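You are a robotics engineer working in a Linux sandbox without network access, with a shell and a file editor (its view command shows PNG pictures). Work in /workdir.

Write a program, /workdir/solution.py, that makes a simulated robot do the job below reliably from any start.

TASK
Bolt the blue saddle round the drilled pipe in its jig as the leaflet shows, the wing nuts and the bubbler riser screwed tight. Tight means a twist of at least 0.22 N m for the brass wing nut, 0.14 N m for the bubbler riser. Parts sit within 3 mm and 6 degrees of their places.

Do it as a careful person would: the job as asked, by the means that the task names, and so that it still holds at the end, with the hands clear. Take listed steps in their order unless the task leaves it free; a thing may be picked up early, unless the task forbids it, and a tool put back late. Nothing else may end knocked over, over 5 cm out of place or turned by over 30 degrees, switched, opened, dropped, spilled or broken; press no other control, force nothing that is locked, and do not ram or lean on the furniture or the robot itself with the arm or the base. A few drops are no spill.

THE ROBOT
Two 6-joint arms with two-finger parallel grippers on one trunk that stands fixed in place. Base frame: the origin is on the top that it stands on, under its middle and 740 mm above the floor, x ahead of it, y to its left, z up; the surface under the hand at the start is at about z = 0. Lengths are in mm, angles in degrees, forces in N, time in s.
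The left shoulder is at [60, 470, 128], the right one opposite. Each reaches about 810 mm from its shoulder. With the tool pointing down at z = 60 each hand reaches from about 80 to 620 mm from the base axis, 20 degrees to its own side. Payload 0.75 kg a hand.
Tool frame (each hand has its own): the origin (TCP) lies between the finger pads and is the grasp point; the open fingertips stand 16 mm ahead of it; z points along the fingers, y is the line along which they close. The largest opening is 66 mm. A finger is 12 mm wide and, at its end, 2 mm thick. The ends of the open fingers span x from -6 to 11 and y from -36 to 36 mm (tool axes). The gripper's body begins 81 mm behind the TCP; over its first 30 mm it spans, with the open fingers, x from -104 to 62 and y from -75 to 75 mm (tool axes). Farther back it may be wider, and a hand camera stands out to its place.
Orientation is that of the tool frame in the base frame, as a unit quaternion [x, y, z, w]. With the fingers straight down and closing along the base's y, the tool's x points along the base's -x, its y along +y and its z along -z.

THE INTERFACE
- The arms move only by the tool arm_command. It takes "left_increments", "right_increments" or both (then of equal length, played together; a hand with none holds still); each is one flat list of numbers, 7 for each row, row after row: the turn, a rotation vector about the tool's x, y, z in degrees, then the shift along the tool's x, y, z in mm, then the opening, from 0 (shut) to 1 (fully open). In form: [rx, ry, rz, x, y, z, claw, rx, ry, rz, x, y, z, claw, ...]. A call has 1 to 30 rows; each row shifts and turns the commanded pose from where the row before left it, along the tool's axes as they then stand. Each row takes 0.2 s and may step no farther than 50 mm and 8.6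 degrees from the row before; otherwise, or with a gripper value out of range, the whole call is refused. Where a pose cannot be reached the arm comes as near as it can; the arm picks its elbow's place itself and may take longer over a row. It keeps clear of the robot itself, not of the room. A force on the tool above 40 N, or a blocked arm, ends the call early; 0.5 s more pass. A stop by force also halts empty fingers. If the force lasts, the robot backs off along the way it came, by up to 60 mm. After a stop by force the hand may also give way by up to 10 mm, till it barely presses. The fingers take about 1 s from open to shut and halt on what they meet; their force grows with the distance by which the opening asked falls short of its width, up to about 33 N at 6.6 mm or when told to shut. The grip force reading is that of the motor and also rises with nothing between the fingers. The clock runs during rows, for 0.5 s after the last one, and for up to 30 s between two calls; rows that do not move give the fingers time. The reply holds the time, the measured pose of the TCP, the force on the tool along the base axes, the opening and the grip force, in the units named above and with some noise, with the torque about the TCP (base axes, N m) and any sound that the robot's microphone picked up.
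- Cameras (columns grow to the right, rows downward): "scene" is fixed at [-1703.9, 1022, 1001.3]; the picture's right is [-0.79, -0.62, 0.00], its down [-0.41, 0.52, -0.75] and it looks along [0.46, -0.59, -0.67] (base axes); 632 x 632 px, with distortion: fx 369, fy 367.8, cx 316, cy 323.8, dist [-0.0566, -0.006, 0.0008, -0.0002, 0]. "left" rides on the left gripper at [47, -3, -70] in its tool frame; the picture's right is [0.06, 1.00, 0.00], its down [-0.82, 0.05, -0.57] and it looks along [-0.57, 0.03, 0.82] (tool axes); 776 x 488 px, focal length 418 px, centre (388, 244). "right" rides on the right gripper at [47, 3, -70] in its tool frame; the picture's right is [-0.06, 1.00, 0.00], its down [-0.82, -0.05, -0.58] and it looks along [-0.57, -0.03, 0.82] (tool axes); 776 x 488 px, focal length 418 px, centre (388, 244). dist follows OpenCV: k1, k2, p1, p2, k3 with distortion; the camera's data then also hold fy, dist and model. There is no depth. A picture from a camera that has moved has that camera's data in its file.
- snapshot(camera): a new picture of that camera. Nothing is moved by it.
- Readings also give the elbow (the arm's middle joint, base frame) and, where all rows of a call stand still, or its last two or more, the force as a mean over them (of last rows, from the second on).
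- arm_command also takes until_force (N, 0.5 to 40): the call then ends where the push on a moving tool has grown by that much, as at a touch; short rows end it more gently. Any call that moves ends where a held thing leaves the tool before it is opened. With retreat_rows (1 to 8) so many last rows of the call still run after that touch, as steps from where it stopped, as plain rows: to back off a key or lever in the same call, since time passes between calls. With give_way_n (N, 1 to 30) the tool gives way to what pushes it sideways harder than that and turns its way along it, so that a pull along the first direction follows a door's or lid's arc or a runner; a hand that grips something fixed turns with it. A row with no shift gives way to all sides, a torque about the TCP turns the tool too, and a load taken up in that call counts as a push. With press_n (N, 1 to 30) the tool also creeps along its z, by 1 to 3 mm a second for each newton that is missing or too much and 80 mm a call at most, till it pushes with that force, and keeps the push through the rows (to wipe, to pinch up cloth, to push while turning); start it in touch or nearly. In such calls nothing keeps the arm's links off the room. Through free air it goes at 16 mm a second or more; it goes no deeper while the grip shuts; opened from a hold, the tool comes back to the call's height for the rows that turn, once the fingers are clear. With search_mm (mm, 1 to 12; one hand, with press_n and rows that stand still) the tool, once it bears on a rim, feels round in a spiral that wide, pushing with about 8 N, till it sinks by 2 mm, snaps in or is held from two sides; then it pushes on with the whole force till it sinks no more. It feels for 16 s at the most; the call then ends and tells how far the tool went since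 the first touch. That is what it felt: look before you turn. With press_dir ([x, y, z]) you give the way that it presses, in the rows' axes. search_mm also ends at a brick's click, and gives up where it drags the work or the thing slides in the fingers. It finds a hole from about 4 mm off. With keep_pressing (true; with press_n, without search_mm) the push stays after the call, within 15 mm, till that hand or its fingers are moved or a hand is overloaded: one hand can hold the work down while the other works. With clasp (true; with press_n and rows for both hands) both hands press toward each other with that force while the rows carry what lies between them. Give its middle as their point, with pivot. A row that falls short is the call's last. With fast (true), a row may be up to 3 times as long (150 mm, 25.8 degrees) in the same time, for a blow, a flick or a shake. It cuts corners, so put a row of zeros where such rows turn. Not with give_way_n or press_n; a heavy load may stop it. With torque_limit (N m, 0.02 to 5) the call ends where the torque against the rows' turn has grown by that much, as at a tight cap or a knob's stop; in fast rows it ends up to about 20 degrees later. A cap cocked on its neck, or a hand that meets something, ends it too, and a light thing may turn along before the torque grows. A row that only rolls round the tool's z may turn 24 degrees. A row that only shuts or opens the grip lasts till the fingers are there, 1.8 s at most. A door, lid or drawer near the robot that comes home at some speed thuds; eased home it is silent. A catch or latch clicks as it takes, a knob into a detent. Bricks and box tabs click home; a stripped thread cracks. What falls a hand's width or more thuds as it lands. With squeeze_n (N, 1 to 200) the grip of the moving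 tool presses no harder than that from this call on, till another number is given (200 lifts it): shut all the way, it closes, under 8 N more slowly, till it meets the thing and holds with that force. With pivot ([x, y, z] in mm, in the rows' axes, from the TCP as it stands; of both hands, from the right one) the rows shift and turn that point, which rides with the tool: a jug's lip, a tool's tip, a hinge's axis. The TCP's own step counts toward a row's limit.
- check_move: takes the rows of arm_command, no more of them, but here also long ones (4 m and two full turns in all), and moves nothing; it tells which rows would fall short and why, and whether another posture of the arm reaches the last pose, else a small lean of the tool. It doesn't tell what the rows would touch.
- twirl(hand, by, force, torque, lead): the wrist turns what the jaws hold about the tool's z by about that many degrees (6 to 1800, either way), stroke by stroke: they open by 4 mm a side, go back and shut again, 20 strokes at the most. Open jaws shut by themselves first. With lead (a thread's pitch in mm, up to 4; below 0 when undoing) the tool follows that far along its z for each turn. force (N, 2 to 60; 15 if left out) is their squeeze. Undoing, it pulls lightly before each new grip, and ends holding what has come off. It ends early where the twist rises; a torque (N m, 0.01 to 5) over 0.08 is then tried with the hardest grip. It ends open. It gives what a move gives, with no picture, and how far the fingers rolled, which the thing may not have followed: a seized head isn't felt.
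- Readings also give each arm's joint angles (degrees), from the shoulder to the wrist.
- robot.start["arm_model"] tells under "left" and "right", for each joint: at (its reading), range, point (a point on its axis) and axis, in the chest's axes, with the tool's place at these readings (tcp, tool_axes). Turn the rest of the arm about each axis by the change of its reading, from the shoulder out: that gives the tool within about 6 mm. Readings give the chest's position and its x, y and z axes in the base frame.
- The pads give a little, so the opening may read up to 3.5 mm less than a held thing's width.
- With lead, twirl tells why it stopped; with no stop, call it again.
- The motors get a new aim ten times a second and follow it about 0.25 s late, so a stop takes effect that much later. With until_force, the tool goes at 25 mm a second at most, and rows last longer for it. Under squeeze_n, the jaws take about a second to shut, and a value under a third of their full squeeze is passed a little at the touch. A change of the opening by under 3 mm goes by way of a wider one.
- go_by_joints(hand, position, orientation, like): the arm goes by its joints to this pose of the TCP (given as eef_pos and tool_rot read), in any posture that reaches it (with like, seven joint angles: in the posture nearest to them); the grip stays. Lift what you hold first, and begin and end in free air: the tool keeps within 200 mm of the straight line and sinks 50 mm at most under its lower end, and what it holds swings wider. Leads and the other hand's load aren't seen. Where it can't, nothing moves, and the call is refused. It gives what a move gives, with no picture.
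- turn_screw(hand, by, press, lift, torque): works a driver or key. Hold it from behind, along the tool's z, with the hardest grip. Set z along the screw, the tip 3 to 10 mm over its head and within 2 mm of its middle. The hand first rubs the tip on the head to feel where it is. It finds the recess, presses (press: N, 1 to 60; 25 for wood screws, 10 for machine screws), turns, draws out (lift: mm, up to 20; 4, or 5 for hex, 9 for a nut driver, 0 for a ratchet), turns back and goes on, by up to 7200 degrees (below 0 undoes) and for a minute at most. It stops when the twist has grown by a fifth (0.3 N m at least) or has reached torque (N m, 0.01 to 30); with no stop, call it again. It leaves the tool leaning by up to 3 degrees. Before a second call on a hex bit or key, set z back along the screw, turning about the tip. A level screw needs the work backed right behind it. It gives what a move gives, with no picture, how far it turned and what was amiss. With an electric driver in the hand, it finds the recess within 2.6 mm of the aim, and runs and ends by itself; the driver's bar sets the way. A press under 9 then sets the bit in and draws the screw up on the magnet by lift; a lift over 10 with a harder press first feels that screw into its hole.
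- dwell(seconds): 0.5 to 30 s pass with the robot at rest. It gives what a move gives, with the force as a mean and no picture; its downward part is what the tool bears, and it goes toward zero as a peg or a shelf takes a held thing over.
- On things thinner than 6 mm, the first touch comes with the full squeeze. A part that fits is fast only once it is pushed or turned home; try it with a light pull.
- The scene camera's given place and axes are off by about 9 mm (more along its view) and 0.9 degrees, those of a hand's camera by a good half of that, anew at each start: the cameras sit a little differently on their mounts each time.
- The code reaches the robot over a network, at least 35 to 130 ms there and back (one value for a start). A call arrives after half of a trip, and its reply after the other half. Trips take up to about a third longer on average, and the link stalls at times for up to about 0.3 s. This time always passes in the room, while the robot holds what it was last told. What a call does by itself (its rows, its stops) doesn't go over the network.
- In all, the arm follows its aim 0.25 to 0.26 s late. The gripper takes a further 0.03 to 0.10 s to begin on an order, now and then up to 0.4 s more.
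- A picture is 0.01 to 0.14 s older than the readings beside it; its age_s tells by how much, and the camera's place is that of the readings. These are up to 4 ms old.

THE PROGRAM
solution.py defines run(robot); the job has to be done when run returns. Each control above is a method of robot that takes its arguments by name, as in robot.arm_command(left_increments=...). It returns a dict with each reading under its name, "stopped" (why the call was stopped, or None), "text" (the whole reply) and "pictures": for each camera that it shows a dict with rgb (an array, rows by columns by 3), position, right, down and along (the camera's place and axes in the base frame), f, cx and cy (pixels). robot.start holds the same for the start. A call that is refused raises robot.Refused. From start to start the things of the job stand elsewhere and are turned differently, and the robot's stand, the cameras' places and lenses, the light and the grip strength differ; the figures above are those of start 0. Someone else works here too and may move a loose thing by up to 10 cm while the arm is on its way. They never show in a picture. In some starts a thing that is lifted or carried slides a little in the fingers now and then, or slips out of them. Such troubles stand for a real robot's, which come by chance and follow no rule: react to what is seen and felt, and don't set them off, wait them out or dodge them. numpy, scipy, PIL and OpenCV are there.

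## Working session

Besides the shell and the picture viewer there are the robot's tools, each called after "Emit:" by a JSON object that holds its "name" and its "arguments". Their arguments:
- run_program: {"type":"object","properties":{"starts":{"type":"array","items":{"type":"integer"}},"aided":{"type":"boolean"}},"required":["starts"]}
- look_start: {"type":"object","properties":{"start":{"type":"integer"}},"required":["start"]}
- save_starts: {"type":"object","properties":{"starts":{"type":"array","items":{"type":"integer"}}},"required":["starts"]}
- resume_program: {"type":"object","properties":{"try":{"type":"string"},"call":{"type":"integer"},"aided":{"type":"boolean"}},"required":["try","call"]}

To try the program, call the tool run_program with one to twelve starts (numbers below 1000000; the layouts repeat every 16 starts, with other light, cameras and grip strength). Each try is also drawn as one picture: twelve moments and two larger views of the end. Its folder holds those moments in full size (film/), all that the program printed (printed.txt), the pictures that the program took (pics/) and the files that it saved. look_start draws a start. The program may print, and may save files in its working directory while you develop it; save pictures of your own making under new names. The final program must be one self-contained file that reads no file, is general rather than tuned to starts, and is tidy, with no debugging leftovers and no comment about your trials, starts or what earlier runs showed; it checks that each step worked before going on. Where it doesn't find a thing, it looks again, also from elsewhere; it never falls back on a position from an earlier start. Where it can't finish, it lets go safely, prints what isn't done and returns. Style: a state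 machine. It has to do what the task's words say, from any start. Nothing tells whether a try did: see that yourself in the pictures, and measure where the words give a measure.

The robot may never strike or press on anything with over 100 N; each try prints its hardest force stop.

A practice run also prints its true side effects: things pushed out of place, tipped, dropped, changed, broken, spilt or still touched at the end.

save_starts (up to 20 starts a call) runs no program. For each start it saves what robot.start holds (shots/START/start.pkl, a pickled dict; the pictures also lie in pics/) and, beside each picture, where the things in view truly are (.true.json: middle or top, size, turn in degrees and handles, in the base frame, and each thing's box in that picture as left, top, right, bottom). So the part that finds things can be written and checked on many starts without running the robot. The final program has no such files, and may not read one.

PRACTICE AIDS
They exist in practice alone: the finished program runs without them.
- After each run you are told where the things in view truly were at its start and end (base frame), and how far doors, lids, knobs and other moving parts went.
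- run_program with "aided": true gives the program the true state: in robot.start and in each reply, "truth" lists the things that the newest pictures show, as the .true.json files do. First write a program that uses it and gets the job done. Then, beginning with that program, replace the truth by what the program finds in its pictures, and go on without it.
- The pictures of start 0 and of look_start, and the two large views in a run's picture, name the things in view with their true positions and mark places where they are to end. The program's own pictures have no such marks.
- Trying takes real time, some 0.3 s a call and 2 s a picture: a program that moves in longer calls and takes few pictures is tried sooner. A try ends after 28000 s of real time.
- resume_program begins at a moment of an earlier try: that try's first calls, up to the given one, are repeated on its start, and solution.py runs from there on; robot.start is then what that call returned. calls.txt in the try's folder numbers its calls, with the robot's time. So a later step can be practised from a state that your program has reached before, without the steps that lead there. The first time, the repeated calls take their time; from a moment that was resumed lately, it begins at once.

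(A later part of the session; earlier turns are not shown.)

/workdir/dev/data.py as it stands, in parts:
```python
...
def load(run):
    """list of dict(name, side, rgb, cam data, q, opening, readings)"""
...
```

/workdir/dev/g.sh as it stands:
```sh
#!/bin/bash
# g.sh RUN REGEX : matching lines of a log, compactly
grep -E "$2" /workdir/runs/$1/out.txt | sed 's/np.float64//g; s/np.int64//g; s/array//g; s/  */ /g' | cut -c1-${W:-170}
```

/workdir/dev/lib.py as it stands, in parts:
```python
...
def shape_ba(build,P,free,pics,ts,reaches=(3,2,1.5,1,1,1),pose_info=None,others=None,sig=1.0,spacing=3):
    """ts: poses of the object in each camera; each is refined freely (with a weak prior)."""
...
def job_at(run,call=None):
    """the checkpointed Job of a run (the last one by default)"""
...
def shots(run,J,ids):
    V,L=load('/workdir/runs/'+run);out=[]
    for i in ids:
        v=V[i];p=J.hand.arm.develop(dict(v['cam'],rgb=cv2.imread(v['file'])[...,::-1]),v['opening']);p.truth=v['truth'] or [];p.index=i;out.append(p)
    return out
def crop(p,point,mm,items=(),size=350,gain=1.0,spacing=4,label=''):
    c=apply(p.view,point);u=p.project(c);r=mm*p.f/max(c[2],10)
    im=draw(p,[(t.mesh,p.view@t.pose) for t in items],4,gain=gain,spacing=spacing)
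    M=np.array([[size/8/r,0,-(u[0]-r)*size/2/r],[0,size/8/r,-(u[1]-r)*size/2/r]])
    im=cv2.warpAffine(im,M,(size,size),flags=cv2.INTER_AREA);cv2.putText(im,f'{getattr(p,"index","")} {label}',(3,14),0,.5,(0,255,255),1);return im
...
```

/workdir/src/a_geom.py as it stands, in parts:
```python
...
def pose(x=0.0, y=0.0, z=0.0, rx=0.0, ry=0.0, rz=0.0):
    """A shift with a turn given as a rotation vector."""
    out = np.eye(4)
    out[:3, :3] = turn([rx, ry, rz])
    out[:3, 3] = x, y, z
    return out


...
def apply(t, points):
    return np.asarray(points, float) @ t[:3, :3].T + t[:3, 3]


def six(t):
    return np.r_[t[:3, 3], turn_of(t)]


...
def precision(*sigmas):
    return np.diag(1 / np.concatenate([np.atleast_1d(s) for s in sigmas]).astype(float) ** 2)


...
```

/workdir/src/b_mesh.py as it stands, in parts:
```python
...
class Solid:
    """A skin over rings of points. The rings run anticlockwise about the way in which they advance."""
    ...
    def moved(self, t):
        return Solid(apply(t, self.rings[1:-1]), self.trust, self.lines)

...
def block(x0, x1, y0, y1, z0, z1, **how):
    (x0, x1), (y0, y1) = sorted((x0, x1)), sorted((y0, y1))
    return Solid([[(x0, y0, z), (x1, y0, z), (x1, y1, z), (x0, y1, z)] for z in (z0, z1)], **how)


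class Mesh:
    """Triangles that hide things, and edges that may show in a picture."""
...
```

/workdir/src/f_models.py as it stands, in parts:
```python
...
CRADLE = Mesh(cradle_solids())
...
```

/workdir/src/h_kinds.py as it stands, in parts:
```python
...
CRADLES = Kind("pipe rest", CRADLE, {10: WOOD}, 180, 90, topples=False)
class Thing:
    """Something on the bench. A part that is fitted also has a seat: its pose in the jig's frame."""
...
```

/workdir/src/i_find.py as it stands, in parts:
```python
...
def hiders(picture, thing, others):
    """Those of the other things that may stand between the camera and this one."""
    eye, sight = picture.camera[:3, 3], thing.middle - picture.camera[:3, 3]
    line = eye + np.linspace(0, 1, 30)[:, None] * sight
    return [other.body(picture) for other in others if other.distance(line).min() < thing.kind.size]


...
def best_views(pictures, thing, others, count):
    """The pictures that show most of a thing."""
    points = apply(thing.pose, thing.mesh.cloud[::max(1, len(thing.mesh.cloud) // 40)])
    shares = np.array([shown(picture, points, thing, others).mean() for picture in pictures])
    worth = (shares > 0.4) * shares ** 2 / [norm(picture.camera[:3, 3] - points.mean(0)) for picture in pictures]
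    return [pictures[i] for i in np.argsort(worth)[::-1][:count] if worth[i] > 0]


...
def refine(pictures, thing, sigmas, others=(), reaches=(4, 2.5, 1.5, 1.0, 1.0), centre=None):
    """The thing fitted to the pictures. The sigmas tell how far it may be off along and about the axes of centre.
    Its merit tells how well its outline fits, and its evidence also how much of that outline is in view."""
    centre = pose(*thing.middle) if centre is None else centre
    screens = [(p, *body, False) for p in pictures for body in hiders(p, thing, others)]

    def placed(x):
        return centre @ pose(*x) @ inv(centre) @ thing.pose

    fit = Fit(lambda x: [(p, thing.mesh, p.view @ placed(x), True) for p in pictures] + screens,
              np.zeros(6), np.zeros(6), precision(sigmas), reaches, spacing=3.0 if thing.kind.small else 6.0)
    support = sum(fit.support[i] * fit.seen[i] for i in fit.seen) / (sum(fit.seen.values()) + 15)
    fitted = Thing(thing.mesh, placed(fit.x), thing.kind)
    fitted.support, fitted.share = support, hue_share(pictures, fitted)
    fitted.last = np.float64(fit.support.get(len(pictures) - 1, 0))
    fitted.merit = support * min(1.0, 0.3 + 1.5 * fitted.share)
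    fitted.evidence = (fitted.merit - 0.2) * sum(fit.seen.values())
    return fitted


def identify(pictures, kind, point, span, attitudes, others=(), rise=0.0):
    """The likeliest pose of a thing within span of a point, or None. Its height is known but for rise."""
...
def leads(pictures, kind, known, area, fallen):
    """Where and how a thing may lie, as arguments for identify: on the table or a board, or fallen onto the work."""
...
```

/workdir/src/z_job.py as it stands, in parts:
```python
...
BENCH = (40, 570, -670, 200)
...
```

```bash
cd /workdir; W=190 dev/g.sh 034_start16 'grip|rest|TROUBLE|>> (fetch|find|set_down|true|recover|give)|found|hint|roll|pick' | cut -c1-190 | sed -n 1,150p
```

```text
 found pipe [(([ 466.56, -119.88, 15.45, -3.13, -3.16, 90.39]), (0.84))]
 found saddle outlet [(([ 211.03, -445.3 , -0.39, -0.18, -0.01, 105.28]), (0.83))]
 found lower saddle half [(([ 89.66, -143.47, -1. , -0.08, 0.1 , 149.81]), (0.81))]
 found washer board [(([368.92, 124.54, -1.1 , 0.22, 0.01, -89.87]), (0.9))]
 found bubbler riser [(([ 433.91, -500.79, 0.76, -0.1 , -0.18, 0.6 ]), (0.83))]
 found grommet [(([140.95, 137.9 , -1.03, 0.04, 0.01, -0.23]), (0.87))]
 found wing nut [(([ 330.95, -547.89, 0.23, -0.03, -0.03, 142.55]), (0.89)), (([ 166.53, -262.04, -0.91, 0.12, 0.05, 31.06]), (0.87))]
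 found bolt [(([324.49, 8.66, -0.85, -0.02, -0.15, 34.51]), (0.7)), (([255.16, 172.59, -1.56, 0.04, -0.02, 28.03]), (0.65))]
 found washer [(([368.95, 123.92, 15.72, 0.03, -0.02, 0.93]), (0.82)), (([313.89, 124.55, 14.89, 0.01, 0.01, -0.15]), (0.74))]
 found pipe rest []
>> fetch bolt 71.5
 grip bolt 0.4 (([ 0., 0., 24.]), ([2.5, 0. , 9. ]), ((90), (0), (0), (0)))
 pick 16 True 0.85 0.9 [ 0.36 -0.22 -0.06 0.04 0.23 1.67]
 pick 2 True 0.85 0.87 [-0.02 -0.03 0.06 0.05 0.07 -0.26]
>> fetch bolt 128.2
 grip bolt 5.4 (([ 0., 0., 24.]), ([2.5, 0. , 9. ]), ((45), (-36), (0), (0)))
 pick 16 True 0.61 0.75 [ 0.73 -0.23 0.1 0.13 -0.04 0.6 ]
 pick 2 True 0.69 0.78 [-0.24 -0.27 0.3 0.21 -0.05 0.73]
>> fetch lower saddle half 165.2
 grip lower saddle half 1.0 (([0. , 0. , 3.5]), ([ 2.5, 0. , 14. ]), ((-90), (0), (0), (0)))
 pick 16 True 0.92 0.94 [ 0.24 -0.49 1.26 -0.02 0.3 -0.15]
 pick 2 True 0.91 0.9 [ 0.01 0.16 0.07 0.08 0. -0. ]
>> fetch pipe 202.2
 grip pipe 2.4 (([0., 0., 0.]), ([ 2.5, 0. , 11.5]), ((0), (0), (0), (0)))
 pick 16 True 0.96 0.97 [-1.18 -1.15 0.58 -0.31 4.04 -0.21]
 pick 2 True 0.97 0.97 [ 0.06 0.03 -0.18 0.06 -0.09 0.01]
TROUBLE the pipe is not in the hand
>> recover pipe 221.1
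>> fetch pipe 224.5
>> find pipe 224.5
 hint pipe [ 486.34 -125.51 15.19 -127.55 -127.01 0. ] 180 0.8 0.9
 found pipe [(([ 486.44, -125.47, 14.73, -127.5 , -127.06, 0. ]), 180, (0.8))]
>> fetch pipe 249.7
 grip pipe inf None
 grip pipe 48.4 (([0., 0., 0.]), ([ 2.5, 0. , 11.5]), ((180), (36), (-156), (0)))
 pick 16 True 0.74 0.75 [-0.53 7.39 1.77 -4.21 -1.54 -1.21]
 pick 2 True 0.78 0.84 [-0.26 -0.16 0.56 1.48 0.27 0.41]
>> set_down pipe 270.8
 rest [ 413.38 -401.3 100. 53.92 77.8 -53.92] 90.00000000000001
 rest [ 413.38 -401.3 100. 53.28 78.1 -53.28] 90.00000000000007
>> fetch pipe 286.3
>> find pipe 286.3
 hint pipe [ 520.44 -298.06 12.41 -127.65 -126.91 0. ] 180 0.43 0.43
 found pipe []
 hint pipe [ 521.2 -321.42 10.54 -127.86 -126.69 0. ] 180 0.45 0.41
 found pipe []
TROUBLE no pipe is to be seen
>> recover pipe 362.5
>> fetch pipe 365.4
>> find pipe 365.4
 hint pipe [ 580.62 53.94 24.7 -169.38 -60.9 0. ] 180 0.38 0.92
 found pipe []
 hint pipe [ 513.59 -307.8 21.28 28.27 28.05 86.34] 36 0.37 0.4
 found pipe []
TROUBLE no pipe is to be seen
>> recover pipe 429.3
>> fetch pipe 431.9
>> find pipe 431.9
 hint pipe [ 574.74 49.06 25.64 -169.02 -61.89 0. ] 180 0.38 0.9
 found pipe []
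 hint pipe [ 517.53 -319.64 13.99 -127.88 -126.67 0. ] 180 0.42 0.39
 found pipe []
TROUBLE no pipe is to be seen
>> recover pipe 495.4
>> fetch pipe 498.1
>> find pipe 498.1
 hint pipe [ 572.87 47.19 25.47 -169.14 -61.58 0. ] 180 0.35 0.87
 found pipe []
 hint pipe [ 517.88 -325.96 13.66 -129.68 -124.83 0. ] 180 0.32 0.38
 found pipe []
TROUBLE no pipe is to be seen
>> recover pipe 562.6
>> fetch pipe 565.0
>> find pipe 565.0
 hint pipe [ 581.08 54.51 24.78 -169.21 -61.38 0. ] 180 0.39 0.91
 found pipe []
 hint pipe [ 521.5 -321.5 10.37 -127.84 -126.72 0. ] 180 0.45 0.4
 found pipe [(([ 609.19, -391.62, 16.43, -14.1 , -179.45, 0. ]), 180, (0.56))]
>> fetch pipe 629.6
 grip pipe inf None
 grip pipe 79.4 (([ 99.95, 1.23, -13.87]), ([ 2.5 , 0. , 12.85]), ((-170.45470720979685), (-130.07293538178726), (3.153177543917559), 0))
 pick 16 True 0.36 0.38 [ 1.41 -5.02 0.3 -0.18 0.85 -3.06]
TROUBLE the arm was stopped
>> recover pipe 640.2
>> fetch pipe 643.7
 grip pipe inf None
 grip pipe 66.8 (([98.04, -2.63, -9.82]), ([ 2.5 , 0. , 12.83]), ((166.00980463130983), (-129.25682336039955), (4.183895561638402), 0))
 pick 16 True 0.23 0.23 [-0.37 1.14 -0.23 0.16 1.5 -0.04]
TROUBLE the pipe is not where it was
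>> recover pipe 649.9
>> fetch pipe 653.9
>> find pipe 653.9
 hint pipe [ 491.12 -394.35 16.64 -95.29 -152.71 0. ] 180 0.55 0.72
 found pipe [(([ 530.24, -474.17, 15.25, -15.15, -24.24, 114.03]), 24, (0.75))]
>> fetch pipe 680.4
 grip pipe 15.2 (([-42., 0., 0.]), ([ 2.5, 0. , 11.5]), ((180), (0), (-24), (0)))
 pick 16 True 0.97 0.98 [-0.44 0.19 1.39 1.74 -2.57 -0.05]
 pick 2 True 0.88 0.97 [-0.33 -0.09 -0.14 -0.09 0.01 0.05]
>> true_pipe grommet 720.9
 roll 0.5199473914730888 0.0010572919397873193 [([300.0, -190.0, 48.0], -90.0, 1, [31.0, 65.0])]
>> fetch grommet 725.4
 grip grommet 2.4 (([ 0. , 0. , 17.5]), ([ 2.5, 0. , 11.5]), ((105), (-24), (0), (0)))
 pick 16 True 0.74 0.77 [ 0.08 -0.27 0.71 0.73 0.22 2.89]
 pick 2 True 0.78 0.82 [-0.08 0.01 0.02 0.51 0.21 1.8 ]
>> true_pipe saddle outlet 767.9
 roll -0.46319737394288296 -0.648200843811594 [([300.0, -191.0, 48.0], -90.0, 0, [31.0, 65.0])]
>> fetch saddle outlet 772.3
 grip saddle outlet 1.6 (([ 0., 0., 37.]), ([2.5, 0. , 8. ]), ((285), (12), (0), (0)))
 pick 16 True 0.88 0.89 [-0.59 -0.07 0.21 0.01 0.1 -0.12]
 pick 2 True 0.81 0.79 [ 0.05 0.12 0.24 0.02 0.06 -0.03]
>> fetch washer 827.4
 grip washer 6.8 (([0. , 0. , 0.9]), ([ 2.5, 0. , 12.5]), ((270), (24), (0), (0)))
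 pick 16 True 0.68 0.99 [ 0.15 -0.39 -0.11 -0. 0.02 -1.61]
 pick 2 True 0.67 0.99 [-0.14 0.05 -0.25 -0.01 0.08 -2.96]
>> fetch washer 878.0
 grip washer 12.2 (([0. , 0. , 0.9]), ([ 2.5, 0. , 14. ]), ((270), (36), (0), (0)))
 pick 16 True 0.74 0.98 [ 0.17 0.19 -0.61 -0.22 0.15 -0.81]
 pick 2 True 0.79 0.97 [-0.1 0.15 -0.42 -0.07 0.2 -0.26]
>> fetch wing nut 929.6
 grip wing nut 1.2 (([0., 0., 6.]), ([ 2.5, 0. , 13. ]), ((0), (0), (0), (0)))
 pick 16 True 0.82 0.85 [-0.06 0.33 0.5 0.01 -0.3 -0.04]
 pick 2 True 0.8 0.81 [-0.11 -0.38 0.85 -0.27 -0.21 0.02]
 regrip 13.1 [ 0.02 -0.36 8.05 0.5 0.34 -153.79] [([339.0, -191.0, 75.0], 27.0, 1, [63.0, 87.0])]
>> fetch wing nut 987.0
 grip wing nut 2.0 (([0., 0., 6.]), ([ 2.5, 0. , 13. ]), ((180), (-12), (0), (0)))
 pick 16 True 0.85 0.88 [-0.74 -0.06 0.08 -0.11 0.4 -0.17]
 pick 2 True 0.87 0.89 [ 0. 0.05 0.04 0. -0.09 0.04]
 regrip 13.4 [ 0.69 -1.08 7.4 0.44 0.24 -169.6 ] [([260.0, -191.0, 75.0], 10.0, 2, [64.0, 87.0])]
>> true_pipe wing nut 1052.8
 roll 0.2414594187942427 -0.648200843811594 [([300.0, -189.0, 48.0], -90.0, 0, [31.0, 65.0])]
>> fetch bubbler riser 1305.2
 grip bubbler riser 1.2 (([ 0., 0., 72.]), ([2.5, 0. , 8. ]), ((0), (0), (0), (0)))
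 pick 16 True 0.08 0.14 [ 0.93 -0.91 -0.03 0.04 -0.39 0.32]
TROUBLE the bubbler riser is not where it was
>> recover bubbler riser 1309.9
>> fetch bubbler riser 1312.6
>> find bubbler riser 1312.6
 hint bubbler riser [ 433.38 -500.83 8.5 65.92 90.95 -119.31] 85 0.8 0.64
 found bubbler riser [(([ 433.29, -500.57, 10.1 , 64.82, 95.47, -119.71]), 87, (0.77))]
>> fetch bubbler riser 1335.2
 grip bubbler riser inf None
 grip bubbler riser 27.9 (([ 0., 0., 48.]), ([ 2.5, 0. , 12. ]), ((76.33344510340822), (-60.0), (0.0), (0.0)))
 pick 16 True 0.75 0.77 [-0.8 0.4 1.19 -1.02 -2.02 0.2 ]
 pick 2 True 0.76 0.79 [-0.14 0.08 0.24 0.86 2.2 -0.2 ]
>> set_down bubbler riser 1350.3
 rest [ 358.47 -455.19 0.33 -1.53 1.11 -30.82] 1.8631901167744314
>> give_up bubbler riser 1362.8
```

```bash
cd /workdir && for s in 47 65 70 72 73 74 75; do echo "== $s"; W=150 dev/g.sh 034_start$s 'TROUBLE|slid\?|refused' ; done
```

```text
== 47
TROUBLE the pipe does not lie true
== 65
== 70
 slid? 0.43 0.43 39 40 [-0.13 0.14 -1.2 -0.25 -0.59 0.34]
 slid? 0.42 0.4 38 37 [ 3.24 -0.17 -5.28 0.09 -0.45 -0.26]
 slid? 0.48 0.42 46 53 [ 9.52 -0.17 -7.43 -0.05 32.18 2.13]
== 72
TROUBLE the pipe does not lie true
== 73
TROUBLE the pipe does not lie true
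TROUBLE the grommet is not where it was
 slid? 0.31 0.81 221 1210 [-3.51 1.92 -0.05 -3.13 -6.29 -0.6 ]
== 74
 slid? 0.5 0.49 65 63 [ 3.17 0.15 -8.08 -0.83 -6.1 -0.79]
 slid? 0.22 0.72 44 925 [-10.39 0.22 -5.89 -1. -20.7 0.97]
 slid? 0.48 0.68 78 126 [-0.82 0.06 1.56 -0.61 13.25 0.86]
TROUBLE the wing nut is not where it was
== 75
 slid? 0.44 0.42 41 45 [ 0.95 0.29 4.14 -0.66 7.12 0.02]
 slid? 0.42 0.46 40 45 [-0.69 0.34 2. -0.96 1.19 -0.94]
TROUBLE the lower saddle half is not where it was
```

```bash
cd /workdir && W=200 dev/g.sh 034_start16 '.' | awk '/>> fetch pipe 202/,/>> find pipe 286/' | cut -c1-200; cat dev/t87.py | head -30; cat dev/t71.py | head -30
```

```text
>> fetch pipe 202.2
 grip pipe 2.4 (([0., 0., 0.]), ([ 2.5, 0. , 11.5]), ((0), (0), (0), (0)))
 pick 16 True 0.96 0.97 [-1.18 -1.15 0.58 -0.31 4.04 -0.21]
 pick 2 True 0.97 0.97 [ 0.06 0.03 -0.18 0.06 -0.09 0.01]
 ! 161 stopped in row 2 (right hand): the force on the tool passed its limit at 40 N (the readings are from after the stop); the commanded pose is now the measured one ["right joints allow a turn abou
 settled [ 3.14 3.14 8.64 0.76 -0.37 -0.18]
 shut 30.5 31.2 [ 4.15 4.53 9.64 1. -0.61 -0.1 ]
 ! 163 stopped in row 4 (right hand): the held thing left the tool; the commanded pose is now the measured one ["right joints allow a turn about the tool's z of: [220.0, -120.0]", 'stops so far: 1, th
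TROUBLE the pipe is not in the hand
>> recover pipe 221.1
>> choose pipe 224.5
== choose pipe @ call 166 shot 43
>> fetch pipe 224.5
>> find pipe 224.5
 hole 0.02 [ -6. 0. 0. -180. -0. 0.]
 hint pipe [ 486.34 -125.51 15.19 -127.55 -127.01 0. ] 180 0.8 0.9
 hole 0.01 [ -6. 0. 0. -180. -0. 0.]
 found pipe [(([ 486.44, -125.47, 14.73, -127.5 , -127.06, 0. ]), 180, (0.8))]
>> fetch pipe 249.7
 grip pipe inf None
 grip pipe 48.4 (([0., 0., 0.]), ([ 2.5, 0. , 11.5]), ((180), (36), (-156), (0)))
 pick 16 True 0.74 0.75 [-0.53 7.39 1.77 -4.21 -1.54 -1.21]
 pick 2 True 0.78 0.84 [-0.26 -0.16 0.56 1.48 0.27 0.41]
 settled [ 1.56 -0.06 1.17 -0.05 -0.23 -0.12]
 shut 32.4 30.6 [-0.3 2.63 -1.08 0.15 -0.24 0.52]
 load 0.94 32.4 [-1.41 -0.05 0.24 -0.04 3.01 0.36]
>> set_down pipe 270.8
 rest [ 413.38 -401.3 100. 53.92 77.8 -53.92] 90.00000000000001
 load 0.82 31.5 [-0.23 0.21 5.88 0.01 4.96 -1.62]
 rest [ 413.38 -401.3 100. 53.28 78.1 -53.28] 90.00000000000007
>> choose pipe 286.3
== choose pipe @ call 208 shot 53
>> fetch pipe 286.3
>> find pipe 286.3
from lib import *
run=sys.argv[1];V,L=load('/workdir/runs/'+run)
ims=[]
for i in eval(sys.argv[2]):
    im=cv2.imread(V[i]['file']);cv2.putText(im,str(i),(5,20),0,.7,(0,255,255),2);ims.append(im)
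while len(ims)%2: ims.append(ims[0]*0)
cv2.imwrite('/workdir/v/a.png',np.vstack([np.hstack(ims[k:k+2]) for k in range(0,len(ims),2)]))
from lib import *
import lib,sys
run=sys.argv[1];a,b=int(sys.argv[2]),int(sys.argv[3])
V,L=load('/workdir/runs/'+run)
for i in range(a,b):
    n,kw,r=L[i]
    if n=='snapshot': print(i,'snap');continue
    k={x:y for x,y in kw.items() if x not in('right_increments','like','hand','orientation')}
    rows=np.reshape(kw.get('right_increments',[]),(-1,7))
    print(i,n,len(rows),{x:(np.round(y,1) if x=="position" else y) for x,y in k.items()},r['time_s'],r['right_eef_pos'],r['right_joint angles'],r['right_wrist_force'],r['right_opening'],[l[:200] for l in r['text'].split('\n') if not l.startswith(('left_','right_','chest','time'))] if len(sys.argv)>4 else '')
    if len(sys.argv)>5: print(rows)
```

View /workdir/runs/034_start16/film.png

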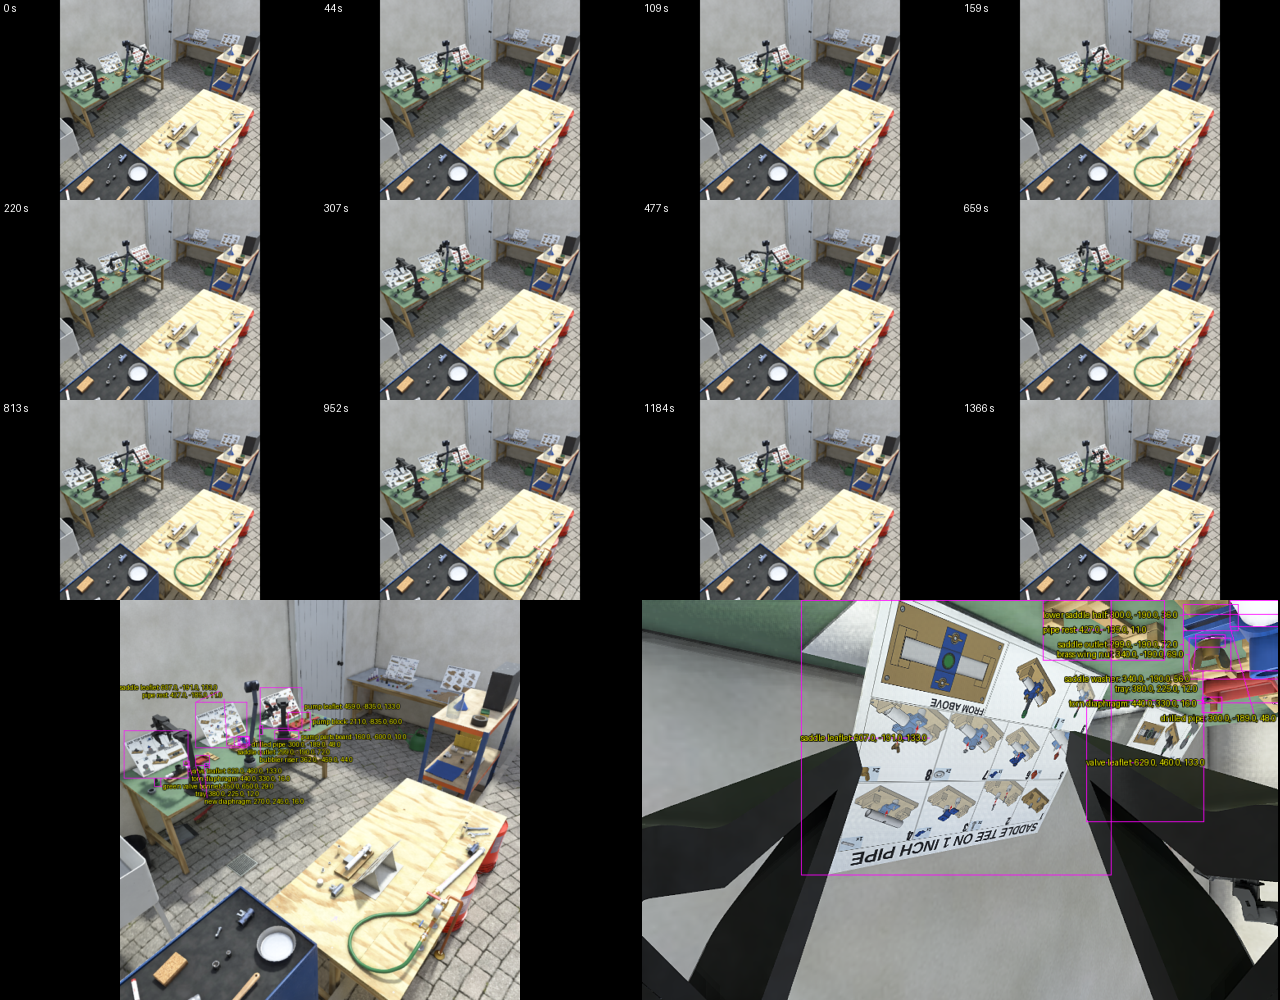

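```bash
cd /workdir/dev && python3 t87.py 034_start16 '[0,5,12,41,42,43]' && python3 t71.py 034_start16 153 166 1 | cut -c1-330; grep -n "CRADLE" -A6 ../src/f_models.py | head -30
```

```text
153 snap
154 arm_command 1 {} 211.4 [472.0, -122.4, 35.9] [41.1, 42.2, 0.0, 62.2, -2.6, 74.8, -49.1] [-0.1, 0.7, 14.5] 45.4 ["right joints allow a turn about the tool's z of: [220.0, -120.0]"]
155 arm_command 2 {} 212.4 [472.2, -122.2, 35.9] [41.1, 42.3, 0.0, 62.0, -2.6, 75.0, -49.2] [-5.0, -4.3, 13.8] 45.2 ["right joints allow a turn about the tool's z of: [220.0, -120.0]"]
156 arm_command 2 {} 213.4 [472.2, -122.2, 35.9] [41.1, 42.4, 0.0, 61.9, -2.6, 74.9, -49.2] [-5.1, -4.4, 18.8] 45.6 ["right joints allow a turn about the tool's z of: [220.0, -120.0]"]
157 arm_command 2 {} 214.4 [472.5, -121.9, 35.8] [41.1, 42.5, 0.0, 61.7, -2.6, 75.0, -49.2] [-4.9, -5.0, 22.5] 45.7 ["right joints allow a turn about the tool's z of: [220.0, -120.0]"]
158 arm_command 2 {} 215.4 [473.5, -121.0, 35.5] [41.1, 43.0, 0.0, 60.9, -2.6, 75.6, -49.2] [-9.8, -9.5, 25.9] 45.8 ["right joints allow a turn about the tool's z of: [220.0, -120.0]"]
159 arm_command 2 {} 216.4 [473.7, -120.6, 35.5] [41.0, 43.0, 0.0, 60.9, -2.5, 75.5, -49.2] [-3.3, -4.1, 30.9] 45.7 ["right joints allow a turn about the tool's z of: [220.0, -120.0]"]
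160 arm_command 2 {} 217.3 [474.2, -120.5, 35.5] [41.0, 43.0, 0.0, 60.9, -2.4, 75.4, -49.2] [-1.7, -2.3, 36.1] 45.4 ["right joints allow a turn about the tool's z of: [220.0, -120.0]"]
161 arm_command 2 {} 218.7 [473.9, -120.3, 36.0] [41.0, 42.9, 0.0, 60.9, -2.2, 75.4, -49.2] [-1.3, 0.3, 4.1] 45.1 ["right joints allow a turn about the tool's z of: [220.0, -120.0]", 'stops so far: 1, the hardest at 40 N', 'stopped in row 2 (right hand): the force on the tool passed its limit at 40 N (the readings are from after
162 arm_command 2 {} 219.9 [474.9, -118.9, 37.0] [41.0, 42.8, 0.0, 60.8, -2.2, 75.2, -49.2] [1.5, 1.1, 1.2] 30.5 ["right joints allow a turn about the tool's z of: [220.0, -120.0]", 'stops so far: 1, the hardest at 40 N']
163 arm_command 4 {} 221.1 [479.4, -115.4, 67.9] [41.0, 40.5, 0.0, 59.1, -2.3, 76.6, -49.2] [-0.5, 0.8, 1.9] 0.1 ["right joints allow a turn about the tool's z of: [220.0, -120.0]", 'stops so far: 1, the hardest at 40 N', 'stopped in row 4 (right hand): the held thing left the tool; the commanded pose is now the measured one']
164 arm_command 1 {} 222.1 [478.7, -116.0, 63.7] [41.0, 40.5, 0.0, 59.9, -2.3, 75.9, -49.2] [2.2, 0.9, 1.4] 6.1 ["right joints allow a turn about the tool's z of: [220.0, -120.0]", 'stops so far: 1, the hardest at 40 N']
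165 arm_command 5 {} 223.7 [478.3, -116.3, 118.1] [41.1, 38.2, 0.0, 53.7, -2.4, 83.6, -49.2] [0.3, -1.1, -1.6] 6.1 ["right joints allow a turn about the tool's z of: [220.0, -120.0]", 'stops so far: 1, the hardest at 40 N']
65:CRADLE = Mesh(cradle_solids())
66-LEAFLET = Mesh([Solid([[(0, y, 0), (193, y, 0), (153, y, 265)] for y in (210, -210)], lines={0: 0.3, 1: 0.3})])
67-JIG = Mesh(jig_solids())
68-RACK = Mesh(rack_solids())
69-BOARDS = {JIG: BOARD_TOP, RACK: 8.0}
70-BOLT = Mesh([Solid([hexagon(13.05, 0, 6), hexagon(13.05, 5.3, 6)], lines={0: 0.2}),
71-             lathe([(4, 5.3), (4, 29.3), (3, 31.2)], 24, lines={0: 0.3, 2: 1.5})])
```

View /workdir/v/a.png

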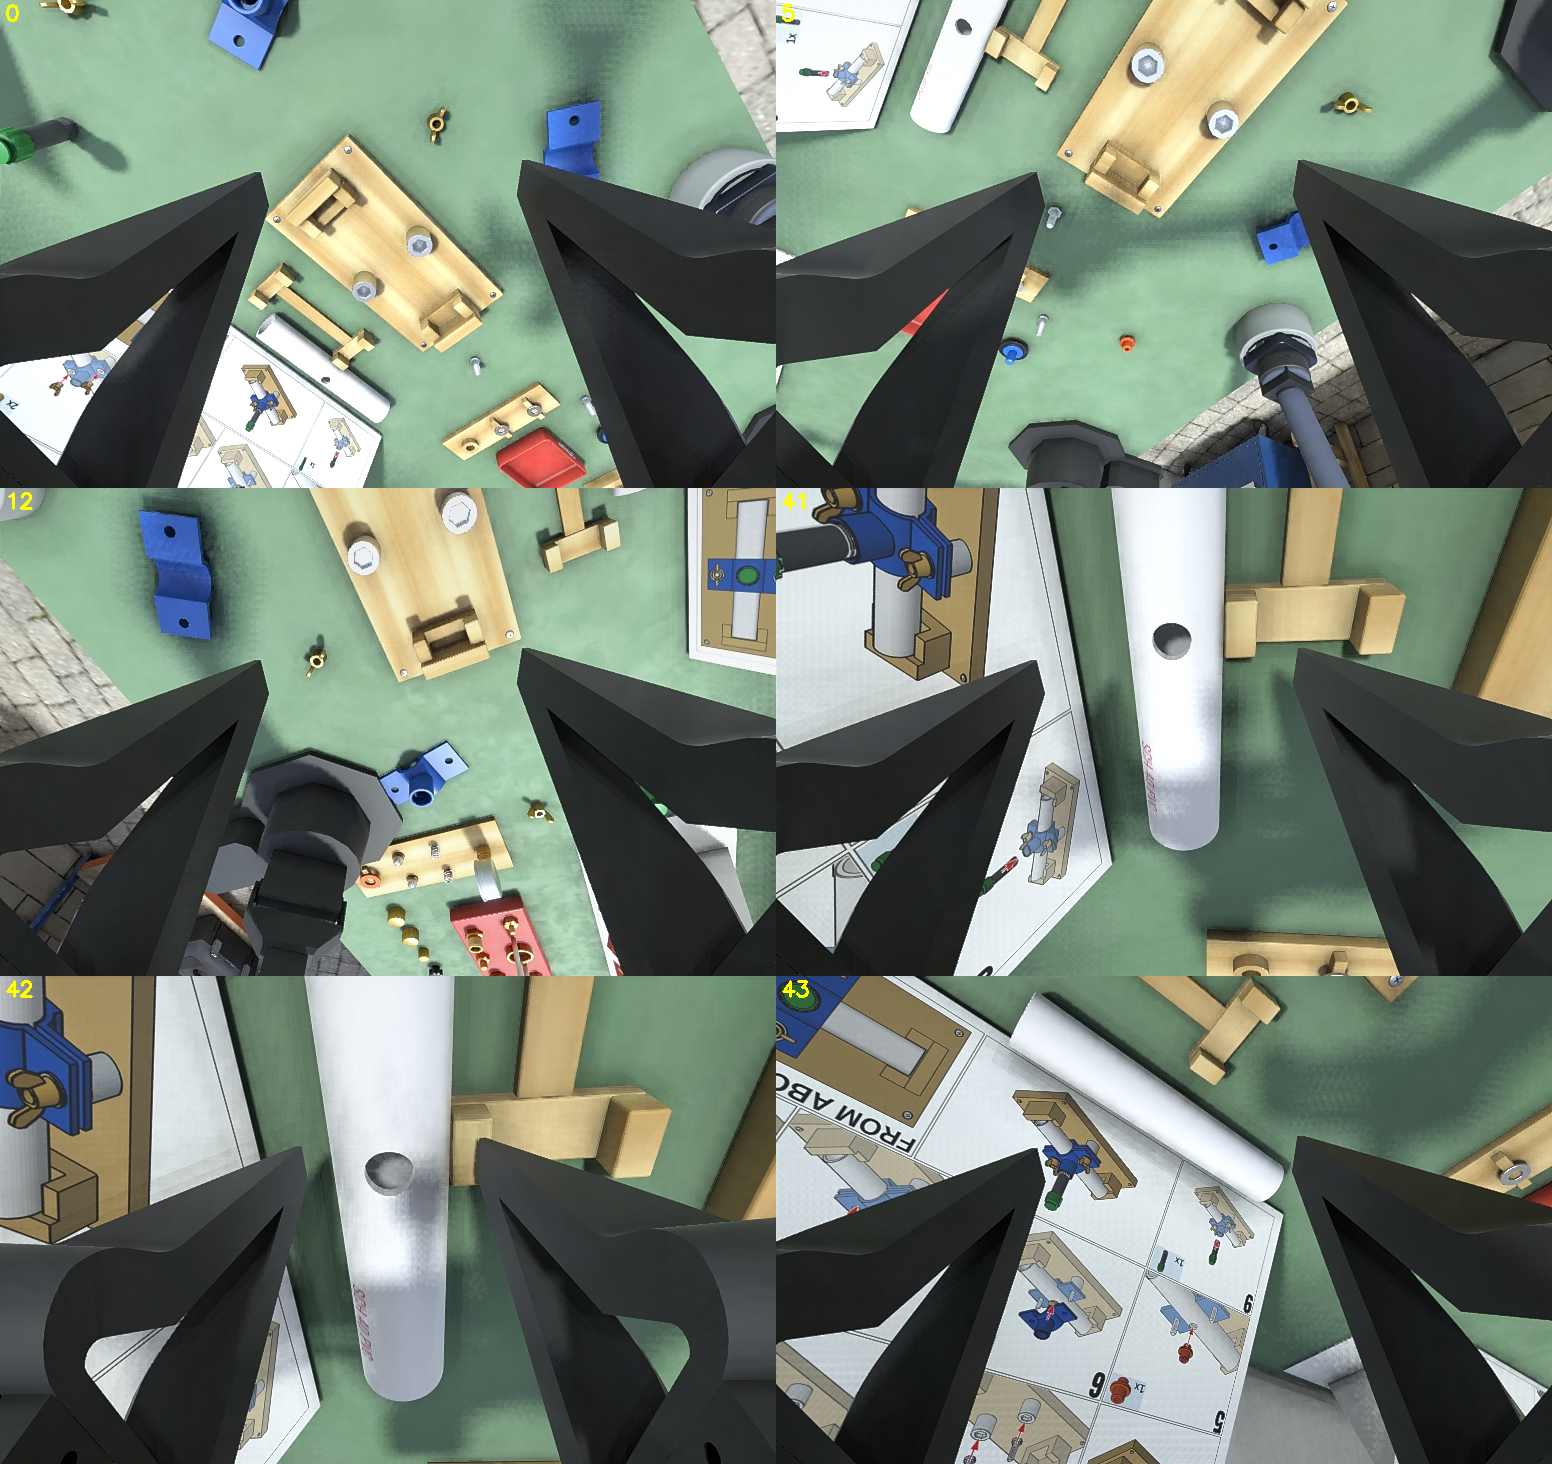

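```bash
cd /workdir/dev && sed -n 50,66p ../src/f_models.py; grep -h "found pipe rest" ../runs/0[23]*/out.txt | sed 's/np.float64//g;s/array//g' | cut -c1-150; grep -l "found pipe rest" ../runs/0[23]*/out.txt; cat > t119.py <<'EOF'
from lib import *
import lib,sys
for run in sys.argv[1:]:
    S=pickle.load(open(f'/workdir/runs/{run}/states.pkl','rb'));k=min(S)
    J=job_at(run,k);H=J.hand
    V,L=load('/workdir/runs/'+run)
    n=sum(1 for x in L[:k] if x[0]=='snapshot')
    P=shots(run,J,range(n))
    known=[t for t in H.things if t.kind is not CRADLES]
    print(run,n)
    for point,*rest in list(leads(P,CRADLES,known,BENCH,False))[:5]:
        t=identify(P,CRADLES,point,*rest)
        print(point,t and (six(t.pose),round(t.merit,2),round(t.support,2),round(t.share,2)))
EOF
python3 t119.py 034_start16 034_start73
```

```text
    return [block(-26, 26, -85, 85, 0, 8, lines={0: 0.2}), *ridges, holder.moved(pose(y=55))]


def cradle_solids():
    """The pipe rest: two V-blocks on a bar."""
    cheek = Solid([[(x, 19.5, 4), (x, 28, 12.5), (x, 19.5, 21), (x, 11, 12.5)] for x in (-10, 10)])
    solids = [block(-55, 55, -7, 7, 0, 8, lines={0: 0.3})]
    for x in (-65, 65):
        solids += [block(x - 10, x + 10, -28, 28, 0, 8, trust=0.5), cheek.moved(pose(x)), cheek.moved(pose(x, rz=180))]
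    return solids


RIDGES = (0.0, -55.0)
TURRET = Mesh([lathe([(108, 0), (108, 20), (76, 20), (76, 75), (58, 75), (58, 160)], 16)])
MAST = Mesh([lathe([(55, 0), (55, 60), (40, 60), (40, 560)], 16)])
CRADLE = Mesh(cradle_solids())
LEAFLET = Mesh([Solid([[(0, y, 0), (193, y, 0), (153, y, 265)] for y in (210, -210)], lines={0: 0.3, 1: 0.3})])
  found pipe rest []
  found pipe rest [(([ 421.85, -182.86,   -0.95,   -0.06,    0.18,   90.81]), (0.51))]
  found pipe rest []
  found pipe rest [(([ 421.46, -185.21,   -1.8 ,   -0.83,   -1.08,   90.55]), (0.47))]
  found pipe rest []
  found pipe rest [(([ 420.88, -184.51,   -0.37,   -0.06,   -0.05,   90.55]), (0.56))]
  found pipe rest []
  found pipe rest []
../runs/024_start25/out.txt
../runs/026_start16/out.txt
../runs/026_start41/out.txt
../runs/028_start32/out.txt
../runs/028_start57/out.txt
../runs/031_start48/out.txt
../runs/034_start16/out.txt
../runs/034_start73/out.txt
034_start16 19Traceback (most recent call last):
  File "/workdir/dev/t119.py", line 11, in <module>
    for point,*rest in list(leads(P,CRADLES,known,BENCH,False))[:5]:
                                                  ^^^^^
NameError: name 'BENCH' is not defined
```

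```bash
cd /workdir/dev && sed -i 's/known,BENCH/known,lib.BENCH/' t119.py && python3 t119.py 034_start16 034_start73 031_start48; cat >> t119.py <<'EOF'
    t=Thing(CRADLE,pose(421.5,-184,0,rz=90.6),CRADLES)
    views=best_views(P,t,known,4)
    f=refine(views,t,(5,5,1,1,1,5),known)
    print('direct',six(f.pose),f.merit,f.support,f.share)
    ims=[crop(p,f.middle,95,[f],size=480,spacing=5) for p in views]
    cv2.imwrite('/workdir/v/a.png',np.hstack(ims))
EOF
python3 t119.py 034_start16 | tail -1
```

```text
034_start16 19
[ 211. -589.    0.] (array([ 201.12, -552.8 ,    0.23,    0.78,   -0.14,  178.06]), np.float64(0.4), np.float64(0.4), 0.52)
[ 148. -580.    0.] (array([ 179.36, -554.88,   -1.  ,   -0.17,    0.12,   -0.19]), np.float64(0.37), np.float64(0.37), 0.5)
[ 445. -157.    0.] (array([ 421.09, -183.97,   -1.18,   -0.38,   -0.02,   91.76]), np.float64(0.46), np.float64(0.46), 0.8)
[ 436. -220.    0.] (array([ 421.34, -183.99,   -0.17,    0.21,   -0.09,   90.83]), np.float64(0.54), np.float64(0.54), 0.84)
[ 265. -616.    0.] (array([ 229.02, -640.06,   -1.22,    0.01,   -0.02,    0.65]), np.float64(0.14), np.float64(0.21), 0.24)
034_start73 19
[ 211. -589.    0.] (array([ 194.57, -556.52,   -0.61,   -0.27,    0.92,   -1.8 ]), np.float64(0.41), np.float64(0.41), 0.5)
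[ 148. -580.    0.] (array([ 169.53, -557.13,   -0.26,   -0.2 ,   -0.12,    2.22]), np.float64(0.35), np.float64(0.35), 0.49)
[ 418. -229.    0.] (array([ 420.39, -191.57,   -1.24,    0.36,   -0.12,   88.95]), np.float64(0.5), np.float64(0.5), 0.76)
[ 238. -643.    0.] (array([ 236.6 , -668.67,   -2.35,    0.02,    0.21,   87.25]), np.float64(0.17), np.float64(0.21), 0.33)
[ 409. -166.    0.] (array([ 420.5 , -191.6 ,   -1.12,    0.09,   -0.07,   90.56]), np.float64(0.48), np.float64(0.48), 0.78)
031_start48 19
[ 220. -589.    0.] (array([ 199.8 , -554.36,   -1.06,   -0.59,    0.31,    0.56]), np.float64(0.41), np.float64(0.41), 0.49)
[ 436. -193.    0.] (array([ 420.88, -184.51,   -0.37,   -0.06,   -0.05,   90.55]), np.float64(0.56), np.float64(0.56), 0.73)
[ 166. -562.    0.] (array([ 200.18, -549.32,    0.27,    0.06,   -0.14,  173.18]), np.float64(0.28), np.float64(0.28), 0.47)
[ 463. -139.    0.] (array([ 437.98, -175.12,    0.85,   -0.09,   -0.14,  102.46]), np.float64(0.13), np.float64(0.17), 0.34)
[ 409. -247.    0.] (array([ 421.57, -208.72,   -2.85,   -0.49,    0.13,   90.07]), np.float64(0.28), np.float64(0.28), 0.5)
direct [ 420.95 -183.95   -1.47    1.39    1.68   91.11] 0.5105792061589481 0.5105792061589481 0.7910759417413743
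```

View /workdir/v/a.png

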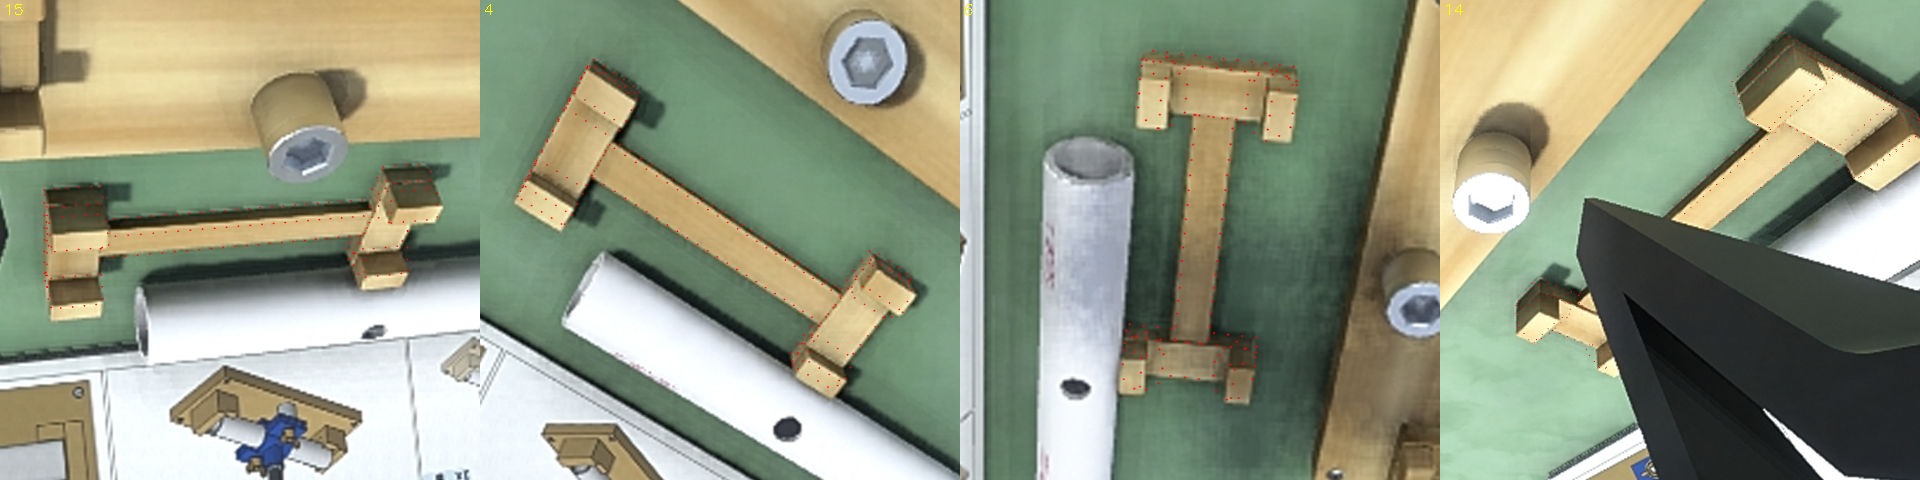

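```bash
cd /workdir/dev && cat > t120.py <<'EOF'
from lib import *
import lib,sys
def build(P):
    X,h,W,b,t,cy,cz,r,ch=[P[k] for k in 'X h W b t cy cz r ch'.split()]
    cheek = Solid([[(x, cy, cz-r), (x, cy+r, cz), (x, cy, cz+r), (x, cy-r, cz)] for x in (-ch, ch)])
    solids = [block(-X+h, X-h, -b, b, 0, P['bt'], lines={0: 0.3})]
    for x in (-X, X):
        solids += [block(x - h, x + h, -W, W, 0, t, trust=0.5), cheek.moved(pose(x)), cheek.moved(pose(x, rz=180))]
    return Mesh(solids)
P0=dict(X=62,h=10,W=28,b=7,t=8,bt=8,cy=19.5,cz=12.5,r=8.5,ch=10)
pics,ts,oth=[],[],[]
for run,place in (('034_start16',pose(421.3,-186,0,rz=90.6)),('034_start73',pose(420.4,-188,0,rz=90.6)),('031_start48',pose(420.9,-186.5,0,rz=90.6))):
    S=pickle.load(open(f'/workdir/runs/{run}/states.pkl','rb'));k=min(S)
    J=job_at(run,k);H=J.hand
    P=shots(run,J,range(19));known=[t for t in H.things if t.kind is not CRADLES]
    t=Thing(build(P0),place,CRADLES)
    views=best_views(P,t,known,5)
    f=refine(views,t,(5,5,1,1,1,5),known,(10,8,6,4,2.5,1.5,1));print(six(f.pose),f.merit)
    for p in views: pics.append(p);ts.append(p.view@f.pose);oth.append(hiders(p,f,known))
P,ts=shape_ba(build,P0,list(P0),pics,ts,reaches=(6,4,3,2,1.5,1,1,1),pose_info=precision(1,1,1,.5,.5,.5),others=oth,sig=2)
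M=build(P)
ims=[crop(p,apply(p.camera@t,[0,0,8]),95,[Thing(M,p.camera@t)],size=480,spacing=4) for p,t in list(zip(pics,ts))[:8]]
cv2.imwrite('/workdir/v/a.png',np.vstack([np.hstack(ims[:4]),np.hstack(ims[4:])]))
EOF
python3 t120.py
```

```text
[ 421.11 -185.61   -0.31    0.93   -4.17   91.01] 0.4726297440581903
[ 420.63 -188.46   -2.07    2.73    2.28   90.42] 0.4009860496262863
[ 420.18 -186.48    0.02    4.26    1.06   91.49] 0.39269125543432987
rms 0.521 {'X': 64.21, 'h': 9.64, 'W': 28.54, 'b': 8.03, 't': 7.53, 'bt': 5.16, 'cy': 19.21, 'cz': 12.46, 'r': 6.79, 'ch': 10.75}
```

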